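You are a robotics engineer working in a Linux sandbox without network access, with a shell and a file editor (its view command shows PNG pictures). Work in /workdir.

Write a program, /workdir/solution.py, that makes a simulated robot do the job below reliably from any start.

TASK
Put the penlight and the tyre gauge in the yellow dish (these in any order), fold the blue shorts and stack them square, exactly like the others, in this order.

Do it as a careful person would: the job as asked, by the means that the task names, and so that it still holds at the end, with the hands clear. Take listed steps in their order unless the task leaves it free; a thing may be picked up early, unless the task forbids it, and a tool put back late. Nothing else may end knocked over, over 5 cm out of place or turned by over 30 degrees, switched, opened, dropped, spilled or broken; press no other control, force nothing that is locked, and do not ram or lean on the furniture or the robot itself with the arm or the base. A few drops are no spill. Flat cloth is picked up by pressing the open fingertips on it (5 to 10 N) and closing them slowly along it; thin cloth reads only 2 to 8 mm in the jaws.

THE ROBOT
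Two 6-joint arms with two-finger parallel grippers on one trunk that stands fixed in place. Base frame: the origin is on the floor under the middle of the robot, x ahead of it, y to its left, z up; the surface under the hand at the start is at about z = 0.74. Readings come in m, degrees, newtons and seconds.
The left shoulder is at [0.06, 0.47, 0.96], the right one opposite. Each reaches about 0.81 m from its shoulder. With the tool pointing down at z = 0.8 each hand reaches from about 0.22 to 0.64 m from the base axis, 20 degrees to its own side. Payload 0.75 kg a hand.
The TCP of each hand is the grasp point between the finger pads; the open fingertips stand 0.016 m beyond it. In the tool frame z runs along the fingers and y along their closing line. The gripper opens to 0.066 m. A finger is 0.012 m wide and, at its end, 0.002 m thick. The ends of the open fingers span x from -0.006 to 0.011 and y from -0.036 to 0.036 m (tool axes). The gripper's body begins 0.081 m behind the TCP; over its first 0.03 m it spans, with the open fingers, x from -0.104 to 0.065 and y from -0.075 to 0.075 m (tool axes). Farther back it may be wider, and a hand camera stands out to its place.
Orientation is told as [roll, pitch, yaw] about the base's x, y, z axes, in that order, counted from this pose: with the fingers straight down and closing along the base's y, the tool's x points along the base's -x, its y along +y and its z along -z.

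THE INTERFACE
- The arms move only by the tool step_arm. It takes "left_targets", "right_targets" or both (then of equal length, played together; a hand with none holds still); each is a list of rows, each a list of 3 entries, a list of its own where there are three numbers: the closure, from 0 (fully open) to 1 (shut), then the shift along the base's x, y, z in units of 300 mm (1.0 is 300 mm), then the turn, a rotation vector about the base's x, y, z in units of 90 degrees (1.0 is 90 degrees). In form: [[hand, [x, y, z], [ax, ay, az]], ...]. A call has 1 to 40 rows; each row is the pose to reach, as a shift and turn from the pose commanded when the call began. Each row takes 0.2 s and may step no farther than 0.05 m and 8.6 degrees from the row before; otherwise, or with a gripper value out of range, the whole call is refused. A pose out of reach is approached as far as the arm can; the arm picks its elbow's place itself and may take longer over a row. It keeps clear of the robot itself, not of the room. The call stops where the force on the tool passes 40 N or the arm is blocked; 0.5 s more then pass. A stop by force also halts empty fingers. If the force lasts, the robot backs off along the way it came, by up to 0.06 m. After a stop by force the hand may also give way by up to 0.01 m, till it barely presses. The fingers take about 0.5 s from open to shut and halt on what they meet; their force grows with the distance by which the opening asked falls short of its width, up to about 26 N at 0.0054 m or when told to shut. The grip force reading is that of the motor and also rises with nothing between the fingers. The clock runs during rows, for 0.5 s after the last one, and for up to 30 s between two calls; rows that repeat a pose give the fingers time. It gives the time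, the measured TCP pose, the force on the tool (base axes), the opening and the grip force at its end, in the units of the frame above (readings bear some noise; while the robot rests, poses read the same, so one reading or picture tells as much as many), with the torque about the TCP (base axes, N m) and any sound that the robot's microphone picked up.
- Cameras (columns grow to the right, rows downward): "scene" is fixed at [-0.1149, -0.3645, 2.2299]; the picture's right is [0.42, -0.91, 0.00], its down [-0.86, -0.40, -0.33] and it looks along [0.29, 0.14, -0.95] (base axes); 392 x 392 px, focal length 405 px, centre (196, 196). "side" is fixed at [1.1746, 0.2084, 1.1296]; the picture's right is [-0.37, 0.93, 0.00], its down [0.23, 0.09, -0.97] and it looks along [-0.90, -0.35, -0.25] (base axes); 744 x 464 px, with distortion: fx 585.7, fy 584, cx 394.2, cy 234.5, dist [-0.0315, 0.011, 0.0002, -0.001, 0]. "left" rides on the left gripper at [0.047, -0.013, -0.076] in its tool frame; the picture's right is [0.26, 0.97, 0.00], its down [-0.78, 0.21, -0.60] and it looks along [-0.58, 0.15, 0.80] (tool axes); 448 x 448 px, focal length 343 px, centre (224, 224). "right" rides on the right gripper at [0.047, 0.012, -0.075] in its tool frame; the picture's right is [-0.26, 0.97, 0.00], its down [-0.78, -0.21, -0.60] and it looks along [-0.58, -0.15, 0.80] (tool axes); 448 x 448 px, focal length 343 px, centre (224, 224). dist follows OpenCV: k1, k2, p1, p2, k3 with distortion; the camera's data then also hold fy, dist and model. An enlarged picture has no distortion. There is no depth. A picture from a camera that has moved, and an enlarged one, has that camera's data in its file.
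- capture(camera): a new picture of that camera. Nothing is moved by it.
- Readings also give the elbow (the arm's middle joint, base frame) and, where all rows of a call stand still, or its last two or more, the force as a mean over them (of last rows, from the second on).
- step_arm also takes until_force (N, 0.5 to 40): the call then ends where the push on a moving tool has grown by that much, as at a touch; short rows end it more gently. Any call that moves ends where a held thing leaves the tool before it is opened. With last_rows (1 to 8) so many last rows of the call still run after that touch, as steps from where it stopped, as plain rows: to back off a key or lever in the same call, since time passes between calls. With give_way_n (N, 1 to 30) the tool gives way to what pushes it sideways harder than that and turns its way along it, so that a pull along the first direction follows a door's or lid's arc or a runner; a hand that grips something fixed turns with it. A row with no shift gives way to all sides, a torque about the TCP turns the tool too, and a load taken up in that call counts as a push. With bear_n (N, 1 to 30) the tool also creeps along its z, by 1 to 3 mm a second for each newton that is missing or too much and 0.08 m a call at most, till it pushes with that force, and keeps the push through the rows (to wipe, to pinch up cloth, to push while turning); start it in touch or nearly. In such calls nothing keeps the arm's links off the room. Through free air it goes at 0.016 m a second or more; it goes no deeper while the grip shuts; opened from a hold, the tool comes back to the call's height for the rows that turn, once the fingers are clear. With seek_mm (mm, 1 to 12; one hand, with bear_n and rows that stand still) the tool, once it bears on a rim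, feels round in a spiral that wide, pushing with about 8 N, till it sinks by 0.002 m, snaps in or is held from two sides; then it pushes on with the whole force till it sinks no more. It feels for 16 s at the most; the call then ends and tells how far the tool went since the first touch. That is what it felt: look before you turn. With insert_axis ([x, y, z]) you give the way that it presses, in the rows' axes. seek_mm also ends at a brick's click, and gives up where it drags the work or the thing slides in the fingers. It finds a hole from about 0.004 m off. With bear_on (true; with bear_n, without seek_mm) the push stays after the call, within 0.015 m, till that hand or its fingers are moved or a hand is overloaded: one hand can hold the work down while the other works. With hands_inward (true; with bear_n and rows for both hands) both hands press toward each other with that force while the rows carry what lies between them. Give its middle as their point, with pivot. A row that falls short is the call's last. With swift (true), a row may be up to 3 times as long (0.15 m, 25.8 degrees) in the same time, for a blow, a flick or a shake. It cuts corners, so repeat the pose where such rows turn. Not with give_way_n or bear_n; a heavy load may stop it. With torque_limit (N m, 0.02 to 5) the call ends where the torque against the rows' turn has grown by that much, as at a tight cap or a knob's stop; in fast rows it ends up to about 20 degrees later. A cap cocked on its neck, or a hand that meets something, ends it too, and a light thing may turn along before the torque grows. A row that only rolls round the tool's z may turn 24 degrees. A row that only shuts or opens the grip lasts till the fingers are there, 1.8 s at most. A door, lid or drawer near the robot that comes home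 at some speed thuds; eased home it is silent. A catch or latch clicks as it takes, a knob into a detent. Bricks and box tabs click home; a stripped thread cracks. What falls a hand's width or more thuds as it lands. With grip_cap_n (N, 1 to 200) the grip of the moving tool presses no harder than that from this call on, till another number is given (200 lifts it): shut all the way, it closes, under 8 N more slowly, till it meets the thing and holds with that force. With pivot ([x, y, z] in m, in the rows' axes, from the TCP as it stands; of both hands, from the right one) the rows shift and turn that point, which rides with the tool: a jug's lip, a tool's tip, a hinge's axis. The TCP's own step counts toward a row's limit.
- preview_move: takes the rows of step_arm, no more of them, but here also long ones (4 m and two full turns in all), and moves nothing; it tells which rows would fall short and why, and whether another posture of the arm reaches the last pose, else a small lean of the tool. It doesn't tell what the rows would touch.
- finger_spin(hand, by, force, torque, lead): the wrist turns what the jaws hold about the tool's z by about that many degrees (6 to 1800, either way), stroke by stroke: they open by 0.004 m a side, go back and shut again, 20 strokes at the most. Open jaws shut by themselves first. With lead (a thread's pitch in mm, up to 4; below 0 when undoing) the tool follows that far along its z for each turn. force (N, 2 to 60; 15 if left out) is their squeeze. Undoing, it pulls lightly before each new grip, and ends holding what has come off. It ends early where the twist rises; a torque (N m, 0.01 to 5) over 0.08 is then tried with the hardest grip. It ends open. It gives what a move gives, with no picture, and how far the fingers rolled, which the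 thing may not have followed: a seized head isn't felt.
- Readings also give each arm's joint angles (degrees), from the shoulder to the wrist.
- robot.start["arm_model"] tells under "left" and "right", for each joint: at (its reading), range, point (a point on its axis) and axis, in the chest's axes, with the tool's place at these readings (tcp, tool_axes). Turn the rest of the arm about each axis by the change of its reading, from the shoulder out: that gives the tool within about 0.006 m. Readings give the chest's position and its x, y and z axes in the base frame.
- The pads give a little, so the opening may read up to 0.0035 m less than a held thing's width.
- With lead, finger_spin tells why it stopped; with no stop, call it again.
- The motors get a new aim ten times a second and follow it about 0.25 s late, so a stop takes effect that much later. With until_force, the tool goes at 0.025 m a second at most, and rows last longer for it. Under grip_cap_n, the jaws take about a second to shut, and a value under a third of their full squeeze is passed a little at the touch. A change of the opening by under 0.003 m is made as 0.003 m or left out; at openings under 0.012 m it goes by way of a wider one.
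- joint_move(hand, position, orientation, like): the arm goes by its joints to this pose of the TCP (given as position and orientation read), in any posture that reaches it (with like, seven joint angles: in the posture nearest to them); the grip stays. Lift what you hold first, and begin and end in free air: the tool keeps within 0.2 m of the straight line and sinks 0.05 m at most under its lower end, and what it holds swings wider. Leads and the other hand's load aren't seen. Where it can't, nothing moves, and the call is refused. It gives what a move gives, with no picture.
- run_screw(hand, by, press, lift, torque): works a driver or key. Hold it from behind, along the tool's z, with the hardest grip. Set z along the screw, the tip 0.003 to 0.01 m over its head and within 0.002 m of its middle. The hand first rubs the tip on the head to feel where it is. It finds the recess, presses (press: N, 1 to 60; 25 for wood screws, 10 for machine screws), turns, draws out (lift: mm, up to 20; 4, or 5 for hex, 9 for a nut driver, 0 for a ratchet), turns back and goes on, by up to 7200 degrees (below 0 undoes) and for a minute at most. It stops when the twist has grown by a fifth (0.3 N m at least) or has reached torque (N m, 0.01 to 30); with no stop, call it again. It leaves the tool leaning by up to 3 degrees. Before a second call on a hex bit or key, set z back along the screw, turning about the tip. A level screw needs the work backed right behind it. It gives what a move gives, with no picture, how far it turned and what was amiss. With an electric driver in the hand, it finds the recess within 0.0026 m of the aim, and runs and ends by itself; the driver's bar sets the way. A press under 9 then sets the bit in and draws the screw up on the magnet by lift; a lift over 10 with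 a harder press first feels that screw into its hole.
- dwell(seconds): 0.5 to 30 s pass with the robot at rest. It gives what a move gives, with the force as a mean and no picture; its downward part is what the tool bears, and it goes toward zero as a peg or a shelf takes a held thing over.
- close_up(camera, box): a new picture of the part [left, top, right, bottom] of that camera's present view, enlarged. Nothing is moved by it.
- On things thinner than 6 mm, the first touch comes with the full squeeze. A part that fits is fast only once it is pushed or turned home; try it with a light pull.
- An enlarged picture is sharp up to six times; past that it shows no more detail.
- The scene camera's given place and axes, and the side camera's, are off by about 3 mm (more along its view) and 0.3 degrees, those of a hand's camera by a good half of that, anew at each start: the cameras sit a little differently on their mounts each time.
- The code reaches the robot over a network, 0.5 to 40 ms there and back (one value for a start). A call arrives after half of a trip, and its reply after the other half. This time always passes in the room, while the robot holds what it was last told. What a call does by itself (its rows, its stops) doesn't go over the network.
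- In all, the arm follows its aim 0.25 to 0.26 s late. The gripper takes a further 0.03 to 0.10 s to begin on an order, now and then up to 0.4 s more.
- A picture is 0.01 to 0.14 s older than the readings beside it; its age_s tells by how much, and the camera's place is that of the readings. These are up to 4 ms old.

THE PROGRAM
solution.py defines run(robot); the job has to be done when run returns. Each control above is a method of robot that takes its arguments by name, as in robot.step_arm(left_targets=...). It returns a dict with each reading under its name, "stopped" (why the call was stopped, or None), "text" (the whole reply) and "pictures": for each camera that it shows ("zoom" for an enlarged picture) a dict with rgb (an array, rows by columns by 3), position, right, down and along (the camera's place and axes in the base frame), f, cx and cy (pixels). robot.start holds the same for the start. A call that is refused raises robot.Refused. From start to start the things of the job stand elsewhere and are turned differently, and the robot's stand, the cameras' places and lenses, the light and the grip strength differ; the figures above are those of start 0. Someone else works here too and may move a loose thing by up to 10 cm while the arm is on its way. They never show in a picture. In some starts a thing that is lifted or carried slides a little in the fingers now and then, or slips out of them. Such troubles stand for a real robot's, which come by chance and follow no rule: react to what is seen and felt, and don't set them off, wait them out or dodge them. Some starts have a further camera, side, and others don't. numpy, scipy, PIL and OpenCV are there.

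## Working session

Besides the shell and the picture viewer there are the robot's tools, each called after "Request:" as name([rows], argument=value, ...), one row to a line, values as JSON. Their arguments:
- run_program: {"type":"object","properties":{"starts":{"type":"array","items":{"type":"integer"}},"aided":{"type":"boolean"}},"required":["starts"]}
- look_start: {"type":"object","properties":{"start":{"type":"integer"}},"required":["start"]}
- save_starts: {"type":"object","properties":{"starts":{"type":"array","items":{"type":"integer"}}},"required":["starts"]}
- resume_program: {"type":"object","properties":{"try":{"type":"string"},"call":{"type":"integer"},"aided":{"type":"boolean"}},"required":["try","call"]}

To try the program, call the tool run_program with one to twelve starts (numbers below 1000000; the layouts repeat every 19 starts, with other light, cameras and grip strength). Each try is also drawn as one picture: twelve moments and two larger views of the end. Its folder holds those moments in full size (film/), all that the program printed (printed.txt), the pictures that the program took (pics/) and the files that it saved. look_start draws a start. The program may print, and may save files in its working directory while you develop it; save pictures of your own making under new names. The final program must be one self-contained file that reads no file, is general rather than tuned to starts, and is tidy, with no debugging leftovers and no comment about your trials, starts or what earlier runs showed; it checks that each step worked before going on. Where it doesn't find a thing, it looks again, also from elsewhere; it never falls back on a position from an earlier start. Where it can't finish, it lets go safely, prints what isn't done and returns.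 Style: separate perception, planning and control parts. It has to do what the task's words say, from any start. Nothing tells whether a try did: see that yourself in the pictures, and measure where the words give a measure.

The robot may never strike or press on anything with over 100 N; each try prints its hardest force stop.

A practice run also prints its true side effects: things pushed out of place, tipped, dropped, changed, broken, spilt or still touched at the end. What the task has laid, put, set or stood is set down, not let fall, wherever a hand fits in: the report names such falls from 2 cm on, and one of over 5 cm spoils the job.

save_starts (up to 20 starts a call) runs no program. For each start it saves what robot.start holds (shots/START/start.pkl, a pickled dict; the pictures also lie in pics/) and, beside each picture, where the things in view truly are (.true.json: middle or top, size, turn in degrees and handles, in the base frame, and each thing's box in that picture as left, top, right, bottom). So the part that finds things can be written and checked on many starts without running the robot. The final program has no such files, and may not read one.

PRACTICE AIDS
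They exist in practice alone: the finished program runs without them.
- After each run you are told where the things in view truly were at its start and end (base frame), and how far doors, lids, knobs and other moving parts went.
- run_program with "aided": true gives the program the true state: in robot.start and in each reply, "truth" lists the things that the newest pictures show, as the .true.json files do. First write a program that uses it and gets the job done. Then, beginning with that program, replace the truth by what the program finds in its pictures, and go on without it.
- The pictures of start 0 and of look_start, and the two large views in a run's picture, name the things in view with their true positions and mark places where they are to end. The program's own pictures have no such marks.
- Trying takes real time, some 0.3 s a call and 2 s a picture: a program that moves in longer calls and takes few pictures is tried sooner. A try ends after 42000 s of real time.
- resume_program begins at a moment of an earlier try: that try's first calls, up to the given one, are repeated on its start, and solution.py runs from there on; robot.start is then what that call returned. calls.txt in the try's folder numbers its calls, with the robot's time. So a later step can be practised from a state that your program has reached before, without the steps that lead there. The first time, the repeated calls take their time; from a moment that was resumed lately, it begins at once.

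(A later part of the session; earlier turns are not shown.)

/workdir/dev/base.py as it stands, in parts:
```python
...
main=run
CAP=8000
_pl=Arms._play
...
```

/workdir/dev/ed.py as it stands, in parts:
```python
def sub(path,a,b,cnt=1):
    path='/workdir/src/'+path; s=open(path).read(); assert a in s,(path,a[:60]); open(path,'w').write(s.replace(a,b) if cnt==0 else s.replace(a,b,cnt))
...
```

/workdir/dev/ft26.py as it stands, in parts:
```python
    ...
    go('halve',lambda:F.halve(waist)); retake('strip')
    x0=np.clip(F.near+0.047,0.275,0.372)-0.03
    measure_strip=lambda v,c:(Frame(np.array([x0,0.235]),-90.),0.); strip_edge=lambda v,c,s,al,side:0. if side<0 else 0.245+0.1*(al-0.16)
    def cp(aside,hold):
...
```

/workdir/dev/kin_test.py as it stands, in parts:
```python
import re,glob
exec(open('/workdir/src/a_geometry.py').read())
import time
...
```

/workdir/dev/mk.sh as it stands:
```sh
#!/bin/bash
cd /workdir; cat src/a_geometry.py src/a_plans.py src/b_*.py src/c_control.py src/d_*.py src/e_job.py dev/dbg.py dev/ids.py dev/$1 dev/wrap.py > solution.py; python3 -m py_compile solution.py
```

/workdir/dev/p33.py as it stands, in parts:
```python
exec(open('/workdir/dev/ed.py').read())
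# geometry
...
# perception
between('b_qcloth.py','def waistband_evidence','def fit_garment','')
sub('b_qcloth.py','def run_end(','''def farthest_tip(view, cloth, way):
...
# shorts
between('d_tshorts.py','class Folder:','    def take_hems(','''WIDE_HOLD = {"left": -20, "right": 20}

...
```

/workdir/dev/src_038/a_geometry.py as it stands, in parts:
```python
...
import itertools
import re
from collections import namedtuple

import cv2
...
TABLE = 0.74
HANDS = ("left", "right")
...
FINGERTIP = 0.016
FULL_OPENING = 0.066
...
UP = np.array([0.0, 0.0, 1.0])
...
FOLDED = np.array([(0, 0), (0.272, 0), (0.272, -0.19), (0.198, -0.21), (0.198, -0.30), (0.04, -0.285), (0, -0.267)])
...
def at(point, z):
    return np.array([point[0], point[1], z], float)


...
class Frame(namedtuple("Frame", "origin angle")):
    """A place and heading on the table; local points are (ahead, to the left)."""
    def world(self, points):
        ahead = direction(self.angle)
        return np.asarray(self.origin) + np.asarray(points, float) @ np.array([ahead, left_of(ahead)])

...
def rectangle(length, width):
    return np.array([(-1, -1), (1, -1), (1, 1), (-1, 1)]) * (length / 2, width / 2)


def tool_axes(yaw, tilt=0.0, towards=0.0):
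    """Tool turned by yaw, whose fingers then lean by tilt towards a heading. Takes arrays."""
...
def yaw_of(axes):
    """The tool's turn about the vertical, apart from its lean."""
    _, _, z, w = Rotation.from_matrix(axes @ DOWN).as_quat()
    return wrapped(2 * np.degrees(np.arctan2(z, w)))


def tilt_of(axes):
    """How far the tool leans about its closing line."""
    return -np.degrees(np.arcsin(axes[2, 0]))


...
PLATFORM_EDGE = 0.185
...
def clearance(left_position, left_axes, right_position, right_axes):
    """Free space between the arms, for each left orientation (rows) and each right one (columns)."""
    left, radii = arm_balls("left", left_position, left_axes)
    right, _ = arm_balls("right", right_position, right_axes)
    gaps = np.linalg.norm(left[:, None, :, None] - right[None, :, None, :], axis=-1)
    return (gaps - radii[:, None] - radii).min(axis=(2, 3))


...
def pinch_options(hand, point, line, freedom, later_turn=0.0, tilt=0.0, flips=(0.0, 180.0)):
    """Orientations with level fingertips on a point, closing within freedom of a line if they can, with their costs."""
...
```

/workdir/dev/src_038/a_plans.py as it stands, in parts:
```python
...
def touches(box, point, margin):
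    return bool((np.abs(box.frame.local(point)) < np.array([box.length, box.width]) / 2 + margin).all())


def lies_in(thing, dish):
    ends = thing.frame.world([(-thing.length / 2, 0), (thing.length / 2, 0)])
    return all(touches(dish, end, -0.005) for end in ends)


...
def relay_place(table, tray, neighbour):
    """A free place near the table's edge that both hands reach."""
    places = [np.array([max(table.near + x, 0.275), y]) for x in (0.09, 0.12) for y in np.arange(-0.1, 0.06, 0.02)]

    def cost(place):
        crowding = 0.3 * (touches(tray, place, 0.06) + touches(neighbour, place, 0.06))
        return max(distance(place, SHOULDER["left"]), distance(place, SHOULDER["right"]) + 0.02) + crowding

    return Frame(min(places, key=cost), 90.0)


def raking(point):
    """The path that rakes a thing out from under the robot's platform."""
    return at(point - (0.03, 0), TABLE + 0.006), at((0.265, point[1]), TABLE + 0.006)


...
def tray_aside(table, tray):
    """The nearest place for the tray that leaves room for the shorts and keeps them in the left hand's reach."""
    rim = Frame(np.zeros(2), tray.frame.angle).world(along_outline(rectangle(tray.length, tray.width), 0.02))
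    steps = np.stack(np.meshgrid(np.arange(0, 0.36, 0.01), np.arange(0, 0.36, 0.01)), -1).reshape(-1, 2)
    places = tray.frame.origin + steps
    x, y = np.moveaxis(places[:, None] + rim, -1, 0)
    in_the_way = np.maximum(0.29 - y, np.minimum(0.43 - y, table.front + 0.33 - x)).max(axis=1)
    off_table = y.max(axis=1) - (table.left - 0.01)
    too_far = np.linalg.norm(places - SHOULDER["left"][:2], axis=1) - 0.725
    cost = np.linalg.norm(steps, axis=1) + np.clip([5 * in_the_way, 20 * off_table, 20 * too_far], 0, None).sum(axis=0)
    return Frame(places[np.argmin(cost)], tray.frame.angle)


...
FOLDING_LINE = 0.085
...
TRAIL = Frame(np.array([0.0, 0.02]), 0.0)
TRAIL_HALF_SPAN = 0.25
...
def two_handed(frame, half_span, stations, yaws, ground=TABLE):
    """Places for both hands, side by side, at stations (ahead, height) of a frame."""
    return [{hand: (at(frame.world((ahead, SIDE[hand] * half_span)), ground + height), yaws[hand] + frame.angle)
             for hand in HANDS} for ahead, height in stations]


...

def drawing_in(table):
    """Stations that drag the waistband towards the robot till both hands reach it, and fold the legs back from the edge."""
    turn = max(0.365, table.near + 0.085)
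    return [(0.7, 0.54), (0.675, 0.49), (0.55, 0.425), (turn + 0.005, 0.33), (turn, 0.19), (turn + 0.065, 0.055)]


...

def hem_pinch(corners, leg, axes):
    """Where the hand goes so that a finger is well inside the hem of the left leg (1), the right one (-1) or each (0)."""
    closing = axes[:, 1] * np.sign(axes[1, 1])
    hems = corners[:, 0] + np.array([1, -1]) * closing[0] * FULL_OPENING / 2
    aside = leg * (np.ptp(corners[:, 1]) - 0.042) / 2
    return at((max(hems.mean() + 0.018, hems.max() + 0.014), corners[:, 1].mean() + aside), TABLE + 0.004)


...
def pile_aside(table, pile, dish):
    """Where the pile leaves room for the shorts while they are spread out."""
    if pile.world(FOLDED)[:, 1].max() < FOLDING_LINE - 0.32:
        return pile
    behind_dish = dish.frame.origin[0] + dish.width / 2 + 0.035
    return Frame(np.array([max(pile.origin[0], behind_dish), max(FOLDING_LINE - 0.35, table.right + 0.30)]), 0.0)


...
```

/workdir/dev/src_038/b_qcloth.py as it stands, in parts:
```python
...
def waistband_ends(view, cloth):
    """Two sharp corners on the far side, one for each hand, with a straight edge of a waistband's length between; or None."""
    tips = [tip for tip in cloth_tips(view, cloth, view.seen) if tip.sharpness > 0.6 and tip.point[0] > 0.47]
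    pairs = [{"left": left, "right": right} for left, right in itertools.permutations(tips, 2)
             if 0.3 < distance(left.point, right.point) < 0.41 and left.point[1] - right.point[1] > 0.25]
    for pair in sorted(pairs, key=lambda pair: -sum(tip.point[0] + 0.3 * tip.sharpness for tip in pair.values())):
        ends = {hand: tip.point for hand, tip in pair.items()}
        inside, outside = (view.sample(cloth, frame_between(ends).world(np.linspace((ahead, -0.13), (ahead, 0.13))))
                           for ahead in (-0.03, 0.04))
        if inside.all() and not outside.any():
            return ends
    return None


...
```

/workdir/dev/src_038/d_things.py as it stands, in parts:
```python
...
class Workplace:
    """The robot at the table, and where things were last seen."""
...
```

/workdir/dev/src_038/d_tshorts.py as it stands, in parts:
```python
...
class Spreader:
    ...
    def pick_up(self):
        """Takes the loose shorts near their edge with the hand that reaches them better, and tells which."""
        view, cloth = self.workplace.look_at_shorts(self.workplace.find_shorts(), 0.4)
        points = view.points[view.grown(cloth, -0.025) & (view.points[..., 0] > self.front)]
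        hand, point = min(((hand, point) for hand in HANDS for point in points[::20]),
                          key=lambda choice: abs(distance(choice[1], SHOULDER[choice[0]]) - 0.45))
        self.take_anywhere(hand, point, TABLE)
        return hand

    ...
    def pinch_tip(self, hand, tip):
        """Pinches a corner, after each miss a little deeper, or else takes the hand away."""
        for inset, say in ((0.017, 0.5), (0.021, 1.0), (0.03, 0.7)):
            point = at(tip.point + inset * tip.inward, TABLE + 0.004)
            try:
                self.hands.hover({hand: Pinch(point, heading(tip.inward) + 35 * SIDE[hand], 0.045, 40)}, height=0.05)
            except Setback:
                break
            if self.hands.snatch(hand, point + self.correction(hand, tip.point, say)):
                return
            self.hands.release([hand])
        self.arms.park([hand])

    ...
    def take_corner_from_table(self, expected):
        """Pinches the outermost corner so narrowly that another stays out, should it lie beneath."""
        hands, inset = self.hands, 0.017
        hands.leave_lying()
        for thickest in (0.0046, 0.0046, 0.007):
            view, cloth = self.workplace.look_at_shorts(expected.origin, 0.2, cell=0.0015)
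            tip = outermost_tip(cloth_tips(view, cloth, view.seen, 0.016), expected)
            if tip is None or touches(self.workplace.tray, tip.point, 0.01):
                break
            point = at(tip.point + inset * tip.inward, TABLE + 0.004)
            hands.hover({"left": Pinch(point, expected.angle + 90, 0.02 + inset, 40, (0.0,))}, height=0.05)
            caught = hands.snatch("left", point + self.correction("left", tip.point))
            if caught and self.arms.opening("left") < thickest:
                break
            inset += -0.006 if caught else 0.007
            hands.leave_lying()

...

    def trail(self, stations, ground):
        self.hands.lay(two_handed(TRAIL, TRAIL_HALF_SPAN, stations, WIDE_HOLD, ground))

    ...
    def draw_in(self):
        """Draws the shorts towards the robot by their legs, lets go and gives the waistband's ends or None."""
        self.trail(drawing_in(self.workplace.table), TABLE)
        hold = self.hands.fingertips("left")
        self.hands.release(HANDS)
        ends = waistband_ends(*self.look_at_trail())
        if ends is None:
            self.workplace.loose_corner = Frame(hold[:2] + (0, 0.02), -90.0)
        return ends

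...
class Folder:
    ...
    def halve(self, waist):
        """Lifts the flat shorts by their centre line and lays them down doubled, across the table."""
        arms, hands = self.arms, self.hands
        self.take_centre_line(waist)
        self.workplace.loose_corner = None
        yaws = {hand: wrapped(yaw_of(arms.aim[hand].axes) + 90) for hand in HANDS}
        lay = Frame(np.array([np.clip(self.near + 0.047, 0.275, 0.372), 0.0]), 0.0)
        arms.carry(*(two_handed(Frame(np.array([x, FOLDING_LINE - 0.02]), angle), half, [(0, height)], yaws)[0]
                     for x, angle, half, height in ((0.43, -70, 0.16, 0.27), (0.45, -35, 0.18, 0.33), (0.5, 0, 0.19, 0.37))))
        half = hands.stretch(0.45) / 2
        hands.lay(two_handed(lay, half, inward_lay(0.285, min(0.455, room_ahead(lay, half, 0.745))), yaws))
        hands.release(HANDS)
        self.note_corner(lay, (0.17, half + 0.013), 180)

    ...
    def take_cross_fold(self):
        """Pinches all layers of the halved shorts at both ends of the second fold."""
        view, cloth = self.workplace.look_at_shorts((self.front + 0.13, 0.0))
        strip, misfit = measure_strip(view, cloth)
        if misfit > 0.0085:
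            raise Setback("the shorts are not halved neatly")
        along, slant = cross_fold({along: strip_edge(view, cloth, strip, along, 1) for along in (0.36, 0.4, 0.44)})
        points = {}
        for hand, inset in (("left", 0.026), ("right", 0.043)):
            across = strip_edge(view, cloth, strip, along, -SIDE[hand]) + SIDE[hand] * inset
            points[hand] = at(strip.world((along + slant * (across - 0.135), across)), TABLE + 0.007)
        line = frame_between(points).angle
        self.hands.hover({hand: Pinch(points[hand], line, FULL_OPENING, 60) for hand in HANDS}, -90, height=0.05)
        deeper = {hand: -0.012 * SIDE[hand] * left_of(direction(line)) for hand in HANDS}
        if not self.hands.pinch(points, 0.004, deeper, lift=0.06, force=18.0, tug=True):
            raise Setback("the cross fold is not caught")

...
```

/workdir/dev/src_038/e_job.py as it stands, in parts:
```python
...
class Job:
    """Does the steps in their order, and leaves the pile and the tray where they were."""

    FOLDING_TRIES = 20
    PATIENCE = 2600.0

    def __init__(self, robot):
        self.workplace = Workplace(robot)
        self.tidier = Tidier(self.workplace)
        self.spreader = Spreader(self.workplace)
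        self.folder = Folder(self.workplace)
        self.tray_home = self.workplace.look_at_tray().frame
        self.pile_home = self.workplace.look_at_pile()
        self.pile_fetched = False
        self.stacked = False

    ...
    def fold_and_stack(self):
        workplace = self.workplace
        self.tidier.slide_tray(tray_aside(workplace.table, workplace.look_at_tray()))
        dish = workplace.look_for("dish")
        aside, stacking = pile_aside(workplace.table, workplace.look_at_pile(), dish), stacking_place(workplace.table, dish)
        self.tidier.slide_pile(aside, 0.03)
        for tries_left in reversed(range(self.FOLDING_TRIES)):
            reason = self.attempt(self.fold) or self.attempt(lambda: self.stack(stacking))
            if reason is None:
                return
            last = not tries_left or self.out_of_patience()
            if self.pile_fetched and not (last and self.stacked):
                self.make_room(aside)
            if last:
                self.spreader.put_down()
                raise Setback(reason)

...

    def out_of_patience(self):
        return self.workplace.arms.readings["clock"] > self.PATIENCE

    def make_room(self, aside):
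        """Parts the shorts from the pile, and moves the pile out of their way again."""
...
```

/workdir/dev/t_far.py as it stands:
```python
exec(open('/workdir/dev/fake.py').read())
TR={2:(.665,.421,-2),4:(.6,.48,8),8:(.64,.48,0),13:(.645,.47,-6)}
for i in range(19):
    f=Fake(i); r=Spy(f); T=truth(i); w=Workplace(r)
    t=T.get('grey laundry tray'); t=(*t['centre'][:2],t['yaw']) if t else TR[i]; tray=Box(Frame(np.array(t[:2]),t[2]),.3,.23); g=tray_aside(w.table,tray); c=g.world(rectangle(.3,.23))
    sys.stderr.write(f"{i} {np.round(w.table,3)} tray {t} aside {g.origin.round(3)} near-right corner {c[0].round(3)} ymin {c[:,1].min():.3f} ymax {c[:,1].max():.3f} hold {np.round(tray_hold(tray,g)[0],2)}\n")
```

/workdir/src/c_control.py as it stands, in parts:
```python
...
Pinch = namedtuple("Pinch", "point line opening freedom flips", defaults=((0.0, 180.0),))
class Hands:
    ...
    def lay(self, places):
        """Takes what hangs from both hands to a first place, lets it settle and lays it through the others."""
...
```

View /workdir/view/a.png

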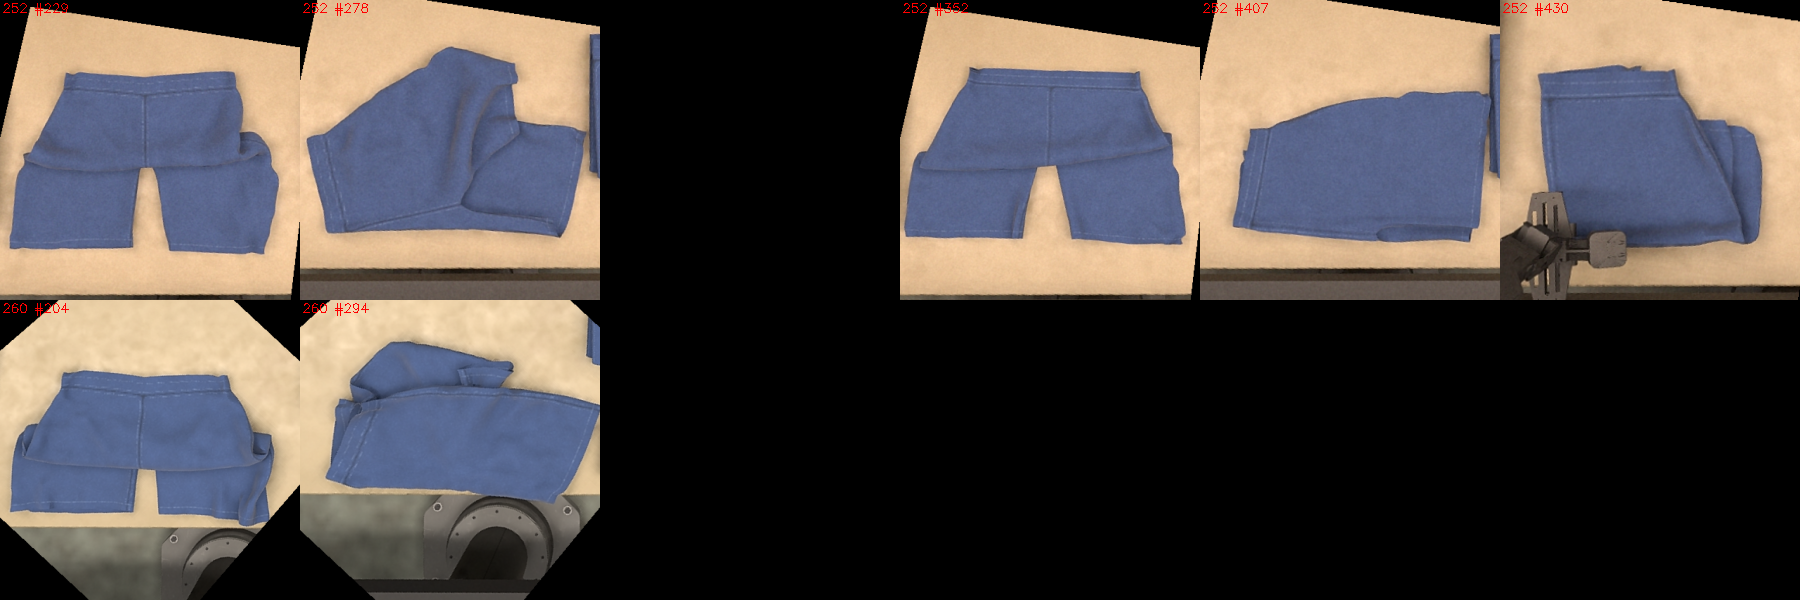

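```bash
cd /workdir && cat > /tmp/e1.py <<'E'
exec(open('/workdir/dev/ed.py').read())
sub('a_plans','''max(table.near + x, 0.275), y])''','''max(table.near + x, 0.32), y])''')
sub('a_plans','''    """The path that rakes a thing out from under the robot's platform."""
    return at(point - (0.03, 0), TABLE + 0.006), at((0.265, point[1]), TABLE + 0.006)''',
'''    """The path that rakes a thing away from the robot's platform; where the fingers do not fit behind it, they drag it."""
    return [at((x, point[1]), TABLE + 0.006) for x in (max(point[0] - 0.03, PLATFORM_EDGE + 0.011), 0.275)]''')
sub('a_plans','''def lies_in(thing, dish):''','''def beside_wall(tray, point, margin=0.03):
    """Whether a pinch at this point might catch the tray."""
    return touches(tray, point, margin) and not touches(tray, point, -margin)


def lies_in(thing, dish):''')
sub('a_plans','''    in_the_way = np.maximum(0.29 - y, np.minimum(0.43 - y, table.front + 0.33 - x)).max(axis=1)
    off_table = y.max(axis=1) - (table.left - 0.01)''','''    in_the_way = sum(depth.max(axis=1).clip(0) for depth in (0.29 - y, np.minimum(0.43 - y, table.front + 0.34 - x)))
    off_table = y.max(axis=1) - table.left''')
sub('a_plans','''def hem_pinch(corners, leg, axes):''','''def strip_place(table):
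    """The middle of the halved shorts' fold; on a far table it lies to the right, for the right hand to reach across them."""
    ahead = np.clip(table.near + 0.047, 0.29, 0.372)
    return Frame(np.array([ahead, -min(0.5 * (ahead - 0.29), 0.038)]), 0.0)


def hem_pinch(corners, leg, axes):''')
sub('a_plans','''def drawing_in(table):''','''def trail_past(tray):
    """The line along which the trailing waistband keeps clear of the tray."""
    wall = tray.frame.world(rectangle(tray.length, tray.width))[:, 1].min()
    return Frame(np.array([0.0, np.clip(wall - 0.26, -0.025, TRAIL.origin[1])]), 0.0)


def drawing_in(table):''')
sub('a_plans','''    if pile.world(FOLDED)[:, 1].max() < FOLDING_LINE - 0.32:
        return pile''','''    limit = strip_place(table).origin[1] - 0.255
    if pile.world(FOLDED)[:, 1].max() < limit:
        return pile''')
sub('a_plans','''max(FOLDING_LINE - 0.35, table.right + 0.30)''','''max(limit - 0.028, table.right + 0.255)''')
sub('b_qcloth','''tip.sharpness > 0.6 and''','''tip.sharpness > 0.575 and''')
sub('d_tshorts','''        lay = Frame(np.array([np.clip(self.near + 0.047, 0.275, 0.372), 0.0]), 0.0)
''','''        lay = strip_place(self.workplace.table)
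''')
sub('d_tshorts','''Pinch(points[hand], line, FULL_OPENING, 60)''','''Pinch(points[hand], line, FULL_OPENING, 0)''')
sub('d_tshorts','''            if tip is None or touches(self.workplace.tray, tip.point, 0.01):
                break
            point = at(tip.point + inset * tip.inward, TABLE + 0.004)
''','''            if tip is None or touches(self.workplace.tray, tip.point + inset * tip.inward, 0.035):
                break
            point = at(tip.point + inset * tip.inward, TABLE + 0.004)
''')
sub('d_tshorts','''            point = at(tip.point + inset * tip.inward, TABLE + 0.004)
            try:''','''            point = at(tip.point + inset * tip.inward, TABLE + 0.004)
            if beside_wall(self.workplace.tray, point):
                break
            try:''')
sub('d_tshorts','''        hand, point = min(((hand, point) for hand in HANDS for point in points[::20]),
''','''        points = [point for point in points[::20] if not beside_wall(self.workplace.tray, point, 0.04)]
        hand, point = min(itertools.product(HANDS, points),
''')
sub('d_tshorts','''    def trail(self, stations, ground):
        self.hands.lay(two_handed(TRAIL, TRAIL_HALF_SPAN''','''    def trail(self, stations, ground, line=TRAIL):
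        self.hands.lay(two_handed(line, TRAIL_HALF_SPAN''')
sub('d_tshorts','''drawing_in(self.workplace.table), TABLE)''','''drawing_in(self.workplace.table), TABLE, trail_past(self.workplace.tray))''')
sub('d_tshorts','''        if ends is None:
            return False
''','''        if ends is None or beside_wall(self.workplace.tray, ends["left"], 0.02):
            return False
''')
sub('a_geometry','import re\n','import re\nimport time\n')
sub('e_job','''    PATIENCE = 2600.0
''','''    # Seconds of real time after which the folding is not begun anew.
    PATIENCE = 22000.0
''')
sub('e_job','''        self.workplace = Workplace(robot)
''','''        self.began = time.monotonic()
        self.workplace = Workplace(robot)
''')
sub('e_job','''self.out_of_patience()''','''time.monotonic() - self.began > self.PATIENCE''')
sub('e_job','''    def out_of_patience(self):
        return self.workplace.arms.readings["clock"] > self.PATIENCE

''','')
E
cat dev/ed.py; python3 /tmp/e1.py; grep -n -B1 -A9 "STAGE retake$" runs/038_start247/log.txt | head -14 | cut -c1-200; tail -n +80 dev/ft26.py
```

```text
def sub(path,a,b,cnt=1):
    path='/workdir/src/'+path; s=open(path).read(); assert a in s,(path,a[:60]); open(path,'w').write(s.replace(a,b) if cnt==0 else s.replace(a,b,cnt))
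def between(path,a,b,new):
    path='/workdir/src/'+path; s=open(path).read(); i=s.index(a); j=s.index(b,i+1) if b else len(s); open(path,'w').write(s[:i]+new+s[j:])
251-STAGE ended False
252:STAGE retake
253-#193 close_up scene
254-   = outermost_tip ([0.475, 0.339], [0.175, -0.985], 0.5735736)
255-#194 [249.7 rt1891] hover<take_corner_from_table | l [0.478 0.322 0.817] e[0 0 7] F[2 0 1] o0.0362 g0 y-90 t1
256-#195 capture left
257-   = tip_near None
258-#196 [251.1 rt1897] press<pinch | l [0.478 0.322 0.761] e[0 0 7] F[ 1 -1  2] o0.0362 g0 y-90 t1
259-#197 [251.9 rt1905] _bear<press | l [0.48  0.321 0.76 ] e[ 1 -1 14] F[-4  2 15] o0.0355 g0 y-90 t1
260-#198 [252.8 rt1925] shut<pinch | l [0.482 0.321 0.76 ] e[ 4 -1 14] F[-1  1 15] o0.0037 g30 y-90 t1
261-#199 [253.8 rt1949] pinch<snatch | l [0.473 0.324 0.773] e[-10   3 -12] F[-1  0 -3] o0.0037 g30 y-90 t3
--
400-STAGE ended False
401:STAGE retake
    def nf(): a.park(); raise Setback('x')
    w.find_shorts=nf
    go('off',SP.take_off_pile); go('room2',lambda:(w.look_at_pile(),Td.slide_pile(pa,0.03)))
    go('chain',SP.take_waistband)
    go('down',SP.put_down); a.park()
    seq=iter([tray,home]); go('tray',lambda:Td.slide_tray(home.frame)); a.park()
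    print(i,round(f.t),np.array(w.table).round(2),E,{k:v for k,v in times.items() if 'yaw' in k or k=='relay'},flush=True)Traceback (most recent call last):
  File "/tmp/e1.py", line 2, in <module>
    sub('a_plans','''max(table.near + x, 0.275), y])''','''max(table.near + x, 0.32), y])''')
    ~~~^^^^^^^^^^^^^^^^^^^^^^^^^^^^^^^^^^^^^^^^^^^^^^^^^^^^^^^^^^^^^^^^^^^^^^^^^^^^^^^^^^^^^^
  File "<string>", line 2, in sub
FileNotFoundError: [Errno 2] No such file or directory: '/workdir/src/a_plans'
```

```bash
cd /workdir && sed -i -E "s/^sub\('([a-z_]+)',/sub('\1.py',/" /tmp/e1.py && python3 /tmp/e1.py && sed -i 's/x0=np.clip(F.near+0.047,0.275,0.372)-0.03/x0,y0=strip_place(w.table).origin-(0.012,0)/; s/Frame(np.array(\[x0,0.235\]),-90.)/Frame(np.array([x0,0.245+y0]),-94.)/' dev/ft26.py && sed -i 's/^CAP=8000/CAP=11500/' dev/base.py && dev/mk.sh base.py && (FK=/tmp/fk python3 dev/ft26.py 0 1 2 3 4 5 6 7 8 9 & FK=/tmp/fk2 python3 dev/ft26.py 10 11 12 13 14 15 16 17 18; wait) 2>&1 | cut -c1-250; grep -c BAD /tmp/fk*/log.txt; grep -h "=====\|hover<take_cross" /tmp/fk/log.txt /tmp/fk2/log.txt | sed -E 's/ e\[[^]]*\] F\[[^]]*\]//g' | cut -c1-200; FK=/tmp/fk python3 dev/t_far.py 2>&1 >/dev/null | tail -20
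```

```text
0 679 [ 0.24  0.47 -0.93  0.26] ['retake flat:AssertionError()[]'] {'relay': array([ 0.33, -0.02]), 'flatyaw': 134, 'stripyaw': -135, 'packyaw': -50}
10 774 [ 0.28  0.61 -0.82  0.31] [] {'relay': array([ 0.37, -0.02]), 'flatyaw': 134, 'stripyaw': 0, 'packyaw': 0}
1 828 [ 0.19  0.82 -0.6   0.26] [] {'relay': array([ 0.32, -0.02]), 'flatyaw': 10, 'stripyaw': 0, 'packyaw': 0}
11 739 [ 0.18  0.55 -0.86  0.26] ['retake pack:AssertionError()[]'] {'relay': array([ 0.32, -0.02]), 'flatyaw': 134, 'stripyaw': -135, 'packyaw': -50}
2 820 [ 0.33  0.77 -0.56  0.36] [] {'relay': array([ 0.42, -0.02]), 'flatyaw': 10, 'stripyaw': 0, 'packyaw': 0}
12 782 [ 0.23  0.66 -0.77  0.26] [] {'relay': array([ 0.32, -0.02]), 'flatyaw': 134, 'stripyaw': 0, 'packyaw': 0}
3 729 [ 0.18  0.6  -0.82  0.26] [] {'relay': array([ 0.32, -0.02]), 'flatyaw': 134, 'stripyaw': -135, 'packyaw': -50}
13 825 [ 0.33  0.76 -0.66  0.35] [] {'relay': array([ 0.42, -0.02]), 'flatyaw': 10, 'stripyaw': 0, 'packyaw': 0}
14 520 [ 0.23  0.56 -0.86  0.26] ['spread:AttributeError("\'NoneType\' object has no attribute \'points\'")[\'take_waistband\', \'w\', \'take_lowest_corner\']', "flat:Setback('the shorts slip out of the fingers')['lay_flat', 'lay']", 'retake flat:Att
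4 818 [ 0.28  0.71 -0.72  0.31] [] {'relay': array([ 0.37, -0.02]), 'flatyaw': 10, 'stripyaw': 0, 'packyaw': 0}
15 814 [ 0.28  0.72 -0.71  0.31] [] {'relay': array([ 0.37, -0.02]), 'flatyaw': 10, 'stripyaw': 0, 'packyaw': 0}
5 829 [ 0.18  0.72 -0.68  0.26] [] {'relay': array([ 0.32, -0.02]), 'flatyaw': 10, 'stripyaw': 0, 'packyaw': 0}
16 681 [ 0.25  0.66 -0.77  0.27] ['retake pack:AssertionError()[]'] {'relay': array([ 0.34, -0.02]), 'flatyaw': 134, 'stripyaw': -135, 'packyaw': -50}
6 675 [ 0.18  0.6  -0.82  0.26] [] {'relay': array([ 0.32, -0.02]), 'flatyaw': 134, 'stripyaw': -135, 'packyaw': -50}
17 574 [ 0.23  0.56 -0.81  0.26] ['spread:AttributeError("\'NoneType\' object has no attribute \'points\'")[\'take_waistband\', \'w\', \'take_lowest_corner\']', "flat:Setback('the shorts slip out of the fingers')['lay_flat', 'lay']", 'retake flat:Att
7 678 [ 0.28  0.62 -0.82  0.31] ['retake pack:AssertionError()[]'] {'relay': array([ 0.37, -0.02]), 'flatyaw': 134, 'stripyaw': -135, 'packyaw': -50}
18 677 [ 0.18  0.5  -0.92  0.26] ['retake flat:AssertionError()[]'] {'relay': array([ 0.32, -0.02]), 'flatyaw': 134, 'stripyaw': -135, 'packyaw': -50}
8 821 [ 0.33  0.76 -0.66  0.36] [] {'relay': array([ 0.42, -0.02]), 'flatyaw': 10, 'stripyaw': 0, 'packyaw': 0}
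9 820 [ 0.18  0.7  -0.72  0.26] [] {'relay': array([ 0.32, -0.02]), 'flatyaw': 10, 'stripyaw': 0, 'packyaw': 0}
/tmp/fk/log.txt:2
/tmp/fk2/log.txt:3
/tmp/fk3/log.txt:0
===== 0
#187 [377.6 rt4] hover<take_cross_fold | l [ 0.281 -0.002  0.812] o0.066 g25 y-9 t20 | r [ 0.467 -0.032  0.813] o0.066 g25 y-9 t12
===== 1
#239 [487.6 rt14] hover<take_cross_fold | l [ 0.281 -0.002  0.812] o0.066 g25 y-9 t20 | r [ 0.467 -0.032  0.813] o0.066 g25 y-9 t12
===== 2
#239 [478.2 rt23] hover<take_cross_fold | l [ 0.357 -0.039  0.808] o0.066 g25 y-9 t48 | r [ 0.545 -0.069  0.811] o0.066 g25 y-9 t28
===== 3
#193 [392.5 rt32] hover<take_cross_fold | l [ 0.281 -0.002  0.812] o0.066 g25 y-9 t20 | r [ 0.467 -0.032  0.813] o0.066 g25 y-9 t12
===== 4
#237 [474.6 rt42] hover<take_cross_fold | l [ 0.319 -0.023  0.81 ] o0.066 g25 y-9 t36 | r [ 0.507 -0.053  0.812] o0.066 g25 y-9 t20
===== 5
#239 [489.0 rt51] hover<take_cross_fold | l [ 0.281 -0.002  0.812] o0.066 g25 y-9 t20 | r [ 0.467 -0.032  0.813] o0.066 g25 y-9 t12
===== 6
#187 [377.0 rt60] hover<take_cross_fold | l [ 0.281 -0.002  0.812] o0.066 g25 y-9 t20 | r [ 0.467 -0.032  0.813] o0.066 g25 y-9 t12
===== 7
#189 [378.4 rt68] hover<take_cross_fold | l [ 0.315 -0.021  0.81 ] o0.066 g25 y-9 t36 | r [ 0.503 -0.051  0.812] o0.066 g25 y-9 t20
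===== 8
#239 [477.4 rt78] hover<take_cross_fold | l [ 0.357 -0.039  0.808] o0.066 g25 y-9 t48 | r [ 0.545 -0.069  0.811] o0.066 g25 y-9 t28
===== 9
#237 [483.0 rt87] hover<take_cross_fold | l [ 0.281 -0.002  0.812] o0.066 g25 y-9 t20 | r [ 0.467 -0.032  0.813] o0.066 g25 y-9 t12
===== 10
#211 [429.6 rt5] hover<take_cross_fold | l [ 0.319 -0.023  0.81 ] o0.066 g25 y-9 t36 | r [ 0.507 -0.053  0.812] o0.066 g25 y-9 t20
===== 11
#195 [398.3 rt14] hover<take_cross_fold | l [ 0.281 -0.002  0.812] o0.066 g25 y-9 t20 | r [ 0.467 -0.032  0.813] o0.066 g25 y-9 t12
===== 12
#215 [443.4 rt23] hover<take_cross_fold | l [ 0.281 -0.002  0.812] o0.066 g25 y-9 t20 | r [ 0.467 -0.032  0.813] o0.066 g25 y-9 t12
===== 13
#239 [482.2 rt33] hover<take_cross_fold | l [ 0.357 -0.039  0.808] o0.066 g25 y-9 t48 | r [ 0.545 -0.069  0.811] o0.066 g25 y-9 t28
===== 14
#119 [256.5 rt41] hover<take_cross_fold | l [ 0.281 -0.002  0.812] o0.066 g25 y-9 t20 | r [ 0.467 -0.032  0.813] o0.066 g25 y-9 t12
===== 15
#233 [474.0 rt50] hover<take_cross_fold | l [ 0.319 -0.023  0.81 ] o0.066 g25 y-9 t36 | r [ 0.507 -0.053  0.812] o0.066 g25 y-9 t20
===== 16
#189 [380.6 rt59] hover<take_cross_fold | l [ 0.286 -0.005  0.812] o0.066 g25 y-9 t24 | r [ 0.473 -0.035  0.813] o0.066 g25 y-9 t12
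===== 17
#125 [271.8 rt67] hover<take_cross_fold | l [ 0.281 -0.002  0.812] o0.066 g25 y-9 t20 | r [ 0.467 -0.032  0.813] o0.066 g25 y-9 t12
===== 18
#187 [377.2 rt75] hover<take_cross_fold | l [ 0.281 -0.002  0.812] o0.066 g25 y-9 t20 | r [ 0.467 -0.032  0.813] o0.066 g25 y-9 t12
0 [ 0.237  0.472 -0.928  0.262] tray (0.542, 0.109, -1.0) aside [0.762 0.349] near-right corner [0.61  0.237] ymin 0.231 ymax 0.467 hold [-0.15 -0.07]
1 [ 0.189  0.816 -0.604  0.26 ] tray (0.534, 0.51, -3.0) aside [0.534 0.55 ] near-right corner [0.378 0.443] ymin 0.427 ymax 0.673 hold [0.   0.12]
2 [ 0.333  0.772 -0.556  0.358] tray (0.665, 0.421, -2.0) aside [0.665 0.551] near-right corner [0.511 0.441] ymin 0.431 ymax 0.671 hold [0.   0.12]
3 [ 0.177  0.604 -0.816  0.26 ] tray (0.509, 0.257, 10.0) aside [0.749 0.437] near-right corner [0.621 0.298] ymin 0.298 ymax 0.576 hold [-0.15 -0.07]
4 [ 0.285  0.708 -0.72   0.31 ] tray (0.6, 0.48, 8) aside [0.6  0.57] near-right corner [0.467 0.435] ymin 0.435 ymax 0.705 hold [0.02 0.12]
5 [ 0.181  0.716 -0.68   0.26 ] tray (0.489, 0.472, 1.0) aside [0.489 0.552] near-right corner [0.341 0.434] ymin 0.434 ymax 0.670 hold [0.   0.12]
6 [ 0.185  0.596 -0.82   0.26 ] tray (0.485, 0.27, 1.0) aside [0.755 0.41 ] near-right corner [0.607 0.292] ymin 0.292 ymax 0.528 hold [-0.15 -0.07]
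7 [ 0.281  0.616 -0.816  0.306] tray (0.621, 0.298, -12.0) aside [0.781 0.438] near-right corner [0.61  0.357] ymin 0.294 ymax 0.582 hold [-0.15 -0.07]
8 [ 0.333  0.764 -0.66   0.358] tray (0.64, 0.48, 0) aside [0.64 0.55] near-right corner [0.49  0.435] ymin 0.435 ymax 0.665 hold [0.   0.12]
9 [ 0.177  0.696 -0.72   0.26 ] tray (0.497, 0.476, -9.0) aside [0.537 0.556] near-right corner [0.371 0.466] ymin 0.419 ymax 0.693 hold [0.04 0.12]
10 [ 0.285  0.608 -0.82   0.31 ] tray (0.579, 0.371, -7.0) aside [0.779 0.431] near-right corner [0.616 0.335] ymin 0.299 ymax 0.563 hold [-0.15 -0.07]
11 [ 0.181  0.548 -0.86   0.26 ] tray (0.516, 0.306, -9.0) aside [0.766 0.406] near-right corner [0.6   0.316] ymin 0.269 ymax 0.543 hold [-0.15 -0.07]
12 [ 0.233  0.66  -0.772  0.26 ] tray (0.577, 0.402, -14.0) aside [0.717 0.512] near-right corner [0.544 0.437] ymin 0.364 ymax 0.660 hold [-0.15 -0.07]
13 [ 0.329  0.76  -0.66   0.354] tray (0.645, 0.47, -6) aside [0.645 0.55 ] near-right corner [0.484 0.451] ymin 0.420 ymax 0.680 hold [-0.02  0.12]
14 [ 0.233  0.564 -0.864  0.26 ] tray (0.498, 0.209, 19.0) aside [0.768 0.399] near-right corner [0.664 0.241] ymin 0.241 ymax 0.557 hold [-0.15 -0.05]
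15 [ 0.285  0.716 -0.712  0.31 ] tray (0.614, 0.466, 1.0) aside [0.614 0.546] near-right corner [0.466 0.428] ymin 0.428 ymax 0.664 hold [0.   0.12]
16 [ 0.249  0.66  -0.768  0.274] tray (0.566, 0.334, 23.0) aside [0.756 0.464] near-right corner [0.663 0.3  ] ymin 0.300 ymax 0.628 hold [-0.15 -0.03]
17 [ 0.229  0.556 -0.812  0.26 ] tray (0.56, 0.226, 2.0) aside [0.75  0.416] near-right corner [0.604 0.296] ymin 0.296 ymax 0.536 hold [-0.15 -0.07]
18 [ 0.185  0.504 -0.92   0.26 ] tray (0.469, 0.269, -6.0) aside [0.769 0.369] near-right corner [0.608 0.27 ] ymin 0.239 ymax 0.499 hold [-0.15 -0.07]
```

```bash
cd /workdir && cat > /tmp/t1.py <<'E'
exec(open('/workdir/src/a_geometry.py').read())
for pl,pr in (((0.357,-0.05),(0.545,-0.078)),((0.357,-0.05),(0.555,-0.08)),((0.281,-0.002),(0.467,-0.032))):
    P={'left':at(pl,.747),'right':at(pr,.747)}; line=81
    O={h:pinch_options(h,P[h],line,0,-90) for h in HANDS}
    for h in HANDS:
        a,c=O[h]; o=np.argsort(c)[:12]; print(h,[(round(yaw_of(a[i])),round(tilt_of(a[i])),round(c[i])) for i in o])
    for tl in (0,12,20,28,36,48):
        print(tl,[round(clearance(P['left']+FINGERTIP*UP,tool_axes(-9,-tl,-9)[None],P['right']+FINGERTIP*UP,tool_axes(-9,tr,-9)[None]).item(),3) for tr in (-28,-12,0,12,20,28,36)],[round(clearance(P['left']+FINGERTIP*UP,tool_axes(-9,tl,-9)[None],P['right']+FINGERTIP*UP,tool_axes(-9,tr,-9)[None]).item(),3) for tr in (-28,-12,0,12,20,28,36)])
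E
python3 /tmp/t1.py; grep -h -B1 BAD /tmp/fk/log.txt /tmp/fk2/log.txt | cut -c1-220
```

```text
left [(-9, 16, 11), (-9, 12, 11), (-9, 20, 13), (-9, 24, 15), (-9, 8, 16), (-9, 28, 17), (-9, 32, 19), (-9, 36, 21), (-9, 40, 23), (-9, 44, 25), (-9, 48, 27), (-9, 4, 27)]
right [(-9, 24, 18), (-9, 28, 18), (-9, 20, 21), (171, -24, 22), (171, -28, 22), (171, -32, 23), (171, -36, 25), (171, -20, 25), (-9, 16, 28), (171, -16, 32), (-4, 24, 100), (-4, 20, 101)]
0 [0.05, 0.021, 0.002, -0.013, -0.024, -0.044, -0.062] [0.05, 0.021, 0.002, -0.013, -0.024, -0.044, -0.062]
12 [0.029, 0.0, -0.021, -0.039, -0.046, -0.05, -0.067] [0.076, 0.048, 0.029, 0.016, -0.003, -0.024, -0.049]
20 [0.021, -0.007, -0.028, -0.05, -0.063, -0.07, -0.073] [0.089, 0.066, 0.048, 0.029, 0.012, -0.016, -0.043]
28 [0.013, -0.006, -0.025, -0.043, -0.07, -0.097, -0.074] [0.101, 0.077, 0.057, 0.04, 0.023, -0.002, -0.03]
36 [0.003, -0.009, -0.029, -0.054, -0.073, -0.074, -0.074] [0.111, 0.091, 0.069, 0.054, 0.035, 0.014, -0.013]
48 [-0.02, -0.041, -0.058, -0.087, -0.093, -0.074, -0.08] [0.129, 0.11, 0.09, 0.075, 0.059, 0.038, 0.015]
left [(-9, 16, 11), (-9, 12, 11), (-9, 20, 13), (-9, 24, 15), (-9, 8, 16), (-9, 28, 17), (-9, 32, 19), (-9, 36, 21), (-9, 40, 23), (-9, 44, 25), (-9, 48, 27), (-9, 4, 27)]
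right [(-9, 28, 20), (-9, 24, 22), (171, -28, 25), (171, -32, 25), (171, -36, 27), (171, -24, 27), (-9, 20, 27), (171, -20, 31), (-4, 28, 102), (-4, 24, 103), (-4, 32, 103), (1, 24, 105)]
0 [0.06, 0.031, 0.012, -0.004, -0.014, -0.034, -0.052] [0.06, 0.031, 0.012, -0.004, -0.014, -0.034, -0.052]
12 [0.039, 0.01, -0.011, -0.029, -0.037, -0.043, -0.062] [0.084, 0.058, 0.039, 0.025, 0.007, -0.017, -0.044]
20 [0.03, 0.003, -0.019, -0.04, -0.053, -0.06, -0.07] [0.095, 0.072, 0.053, 0.033, 0.019, -0.007, -0.035]
28 [0.023, 0.002, -0.018, -0.038, -0.06, -0.087, -0.081] [0.105, 0.083, 0.062, 0.045, 0.028, 0.007, -0.021]
36 [0.013, -0.0, -0.024, -0.047, -0.07, -0.081, -0.065] [0.115, 0.097, 0.074, 0.057, 0.041, 0.021, -0.003]
48 [-0.012, -0.034, -0.048, -0.077, -0.095, -0.083, -0.076] [0.134, 0.115, 0.096, 0.076, 0.065, 0.044, 0.022]
left [(-9, 0, 3), (-9, -4, 5), (-9, 4, 5), (-9, -8, 7), (-9, 8, 7), (-9, 12, 9), (-9, -12, 9), (-9, -16, 11), (-9, 16, 11), (-9, -20, 14), (-9, 20, 16), (-9, -24, 23)]
right [(-9, 16, 12), (-9, 20, 13), (-9, 12, 14), (171, -16, 15), (171, -20, 16), (171, -12, 17), (171, -24, 18), (-9, 8, 19), (171, -28, 20), (171, -8, 22), (171, -32, 22), (171, -36, 24)]
0 [0.048, 0.019, 0.0, -0.014, -0.026, -0.045, -0.064] [0.048, 0.019, 0.0, -0.014, -0.026, -0.045, -0.064]
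12 [0.027, -0.001, -0.023, -0.041, -0.047, -0.051, -0.067] [0.074, 0.046, 0.028, 0.014, -0.005, -0.025, -0.049]
20 [0.019, -0.008, -0.03, -0.051, -0.064, -0.072, -0.074] [0.093, 0.065, 0.046, 0.032, 0.01, -0.017, -0.044]
28 [0.011, -0.007, -0.026, -0.044, -0.072, -0.099, -0.073] [0.112, 0.084, 0.065, 0.05, 0.024, -0.004, -0.031]
36 [0.002, -0.01, -0.026, -0.055, -0.074, -0.073, -0.076] [0.13, 0.103, 0.084, 0.065, 0.041, 0.013, -0.015]
48 [-0.022, -0.042, -0.06, -0.089, -0.092, -0.072, -0.08] [0.141, 0.13, 0.111, 0.09, 0.068, 0.04, 0.013]
#287 [600.9 rt17] brush<draw_out_tail | l [ 0.36  -0.032  1.47 ] e[0 0 0] F[  0 -10  12] o0.005 g25 y-104 t110
    >> BAD {'left': -2}
--
#161 [328.8 rt58] refind_hems<take_hems | r [0.269 0.097 0.814] e[0 0 0] F[ 0 10 12] o0.066 g25 y9 t14
    >> BAD {'right': -4}
--
#217 [474.4 rt70] brush<draw_out_tail | l [ 0.36  -0.032  1.47 ] e[0 0 0] F[  0 -10  12] o0.005 g25 y-104 t110
    >> BAD {'left': -2}
```

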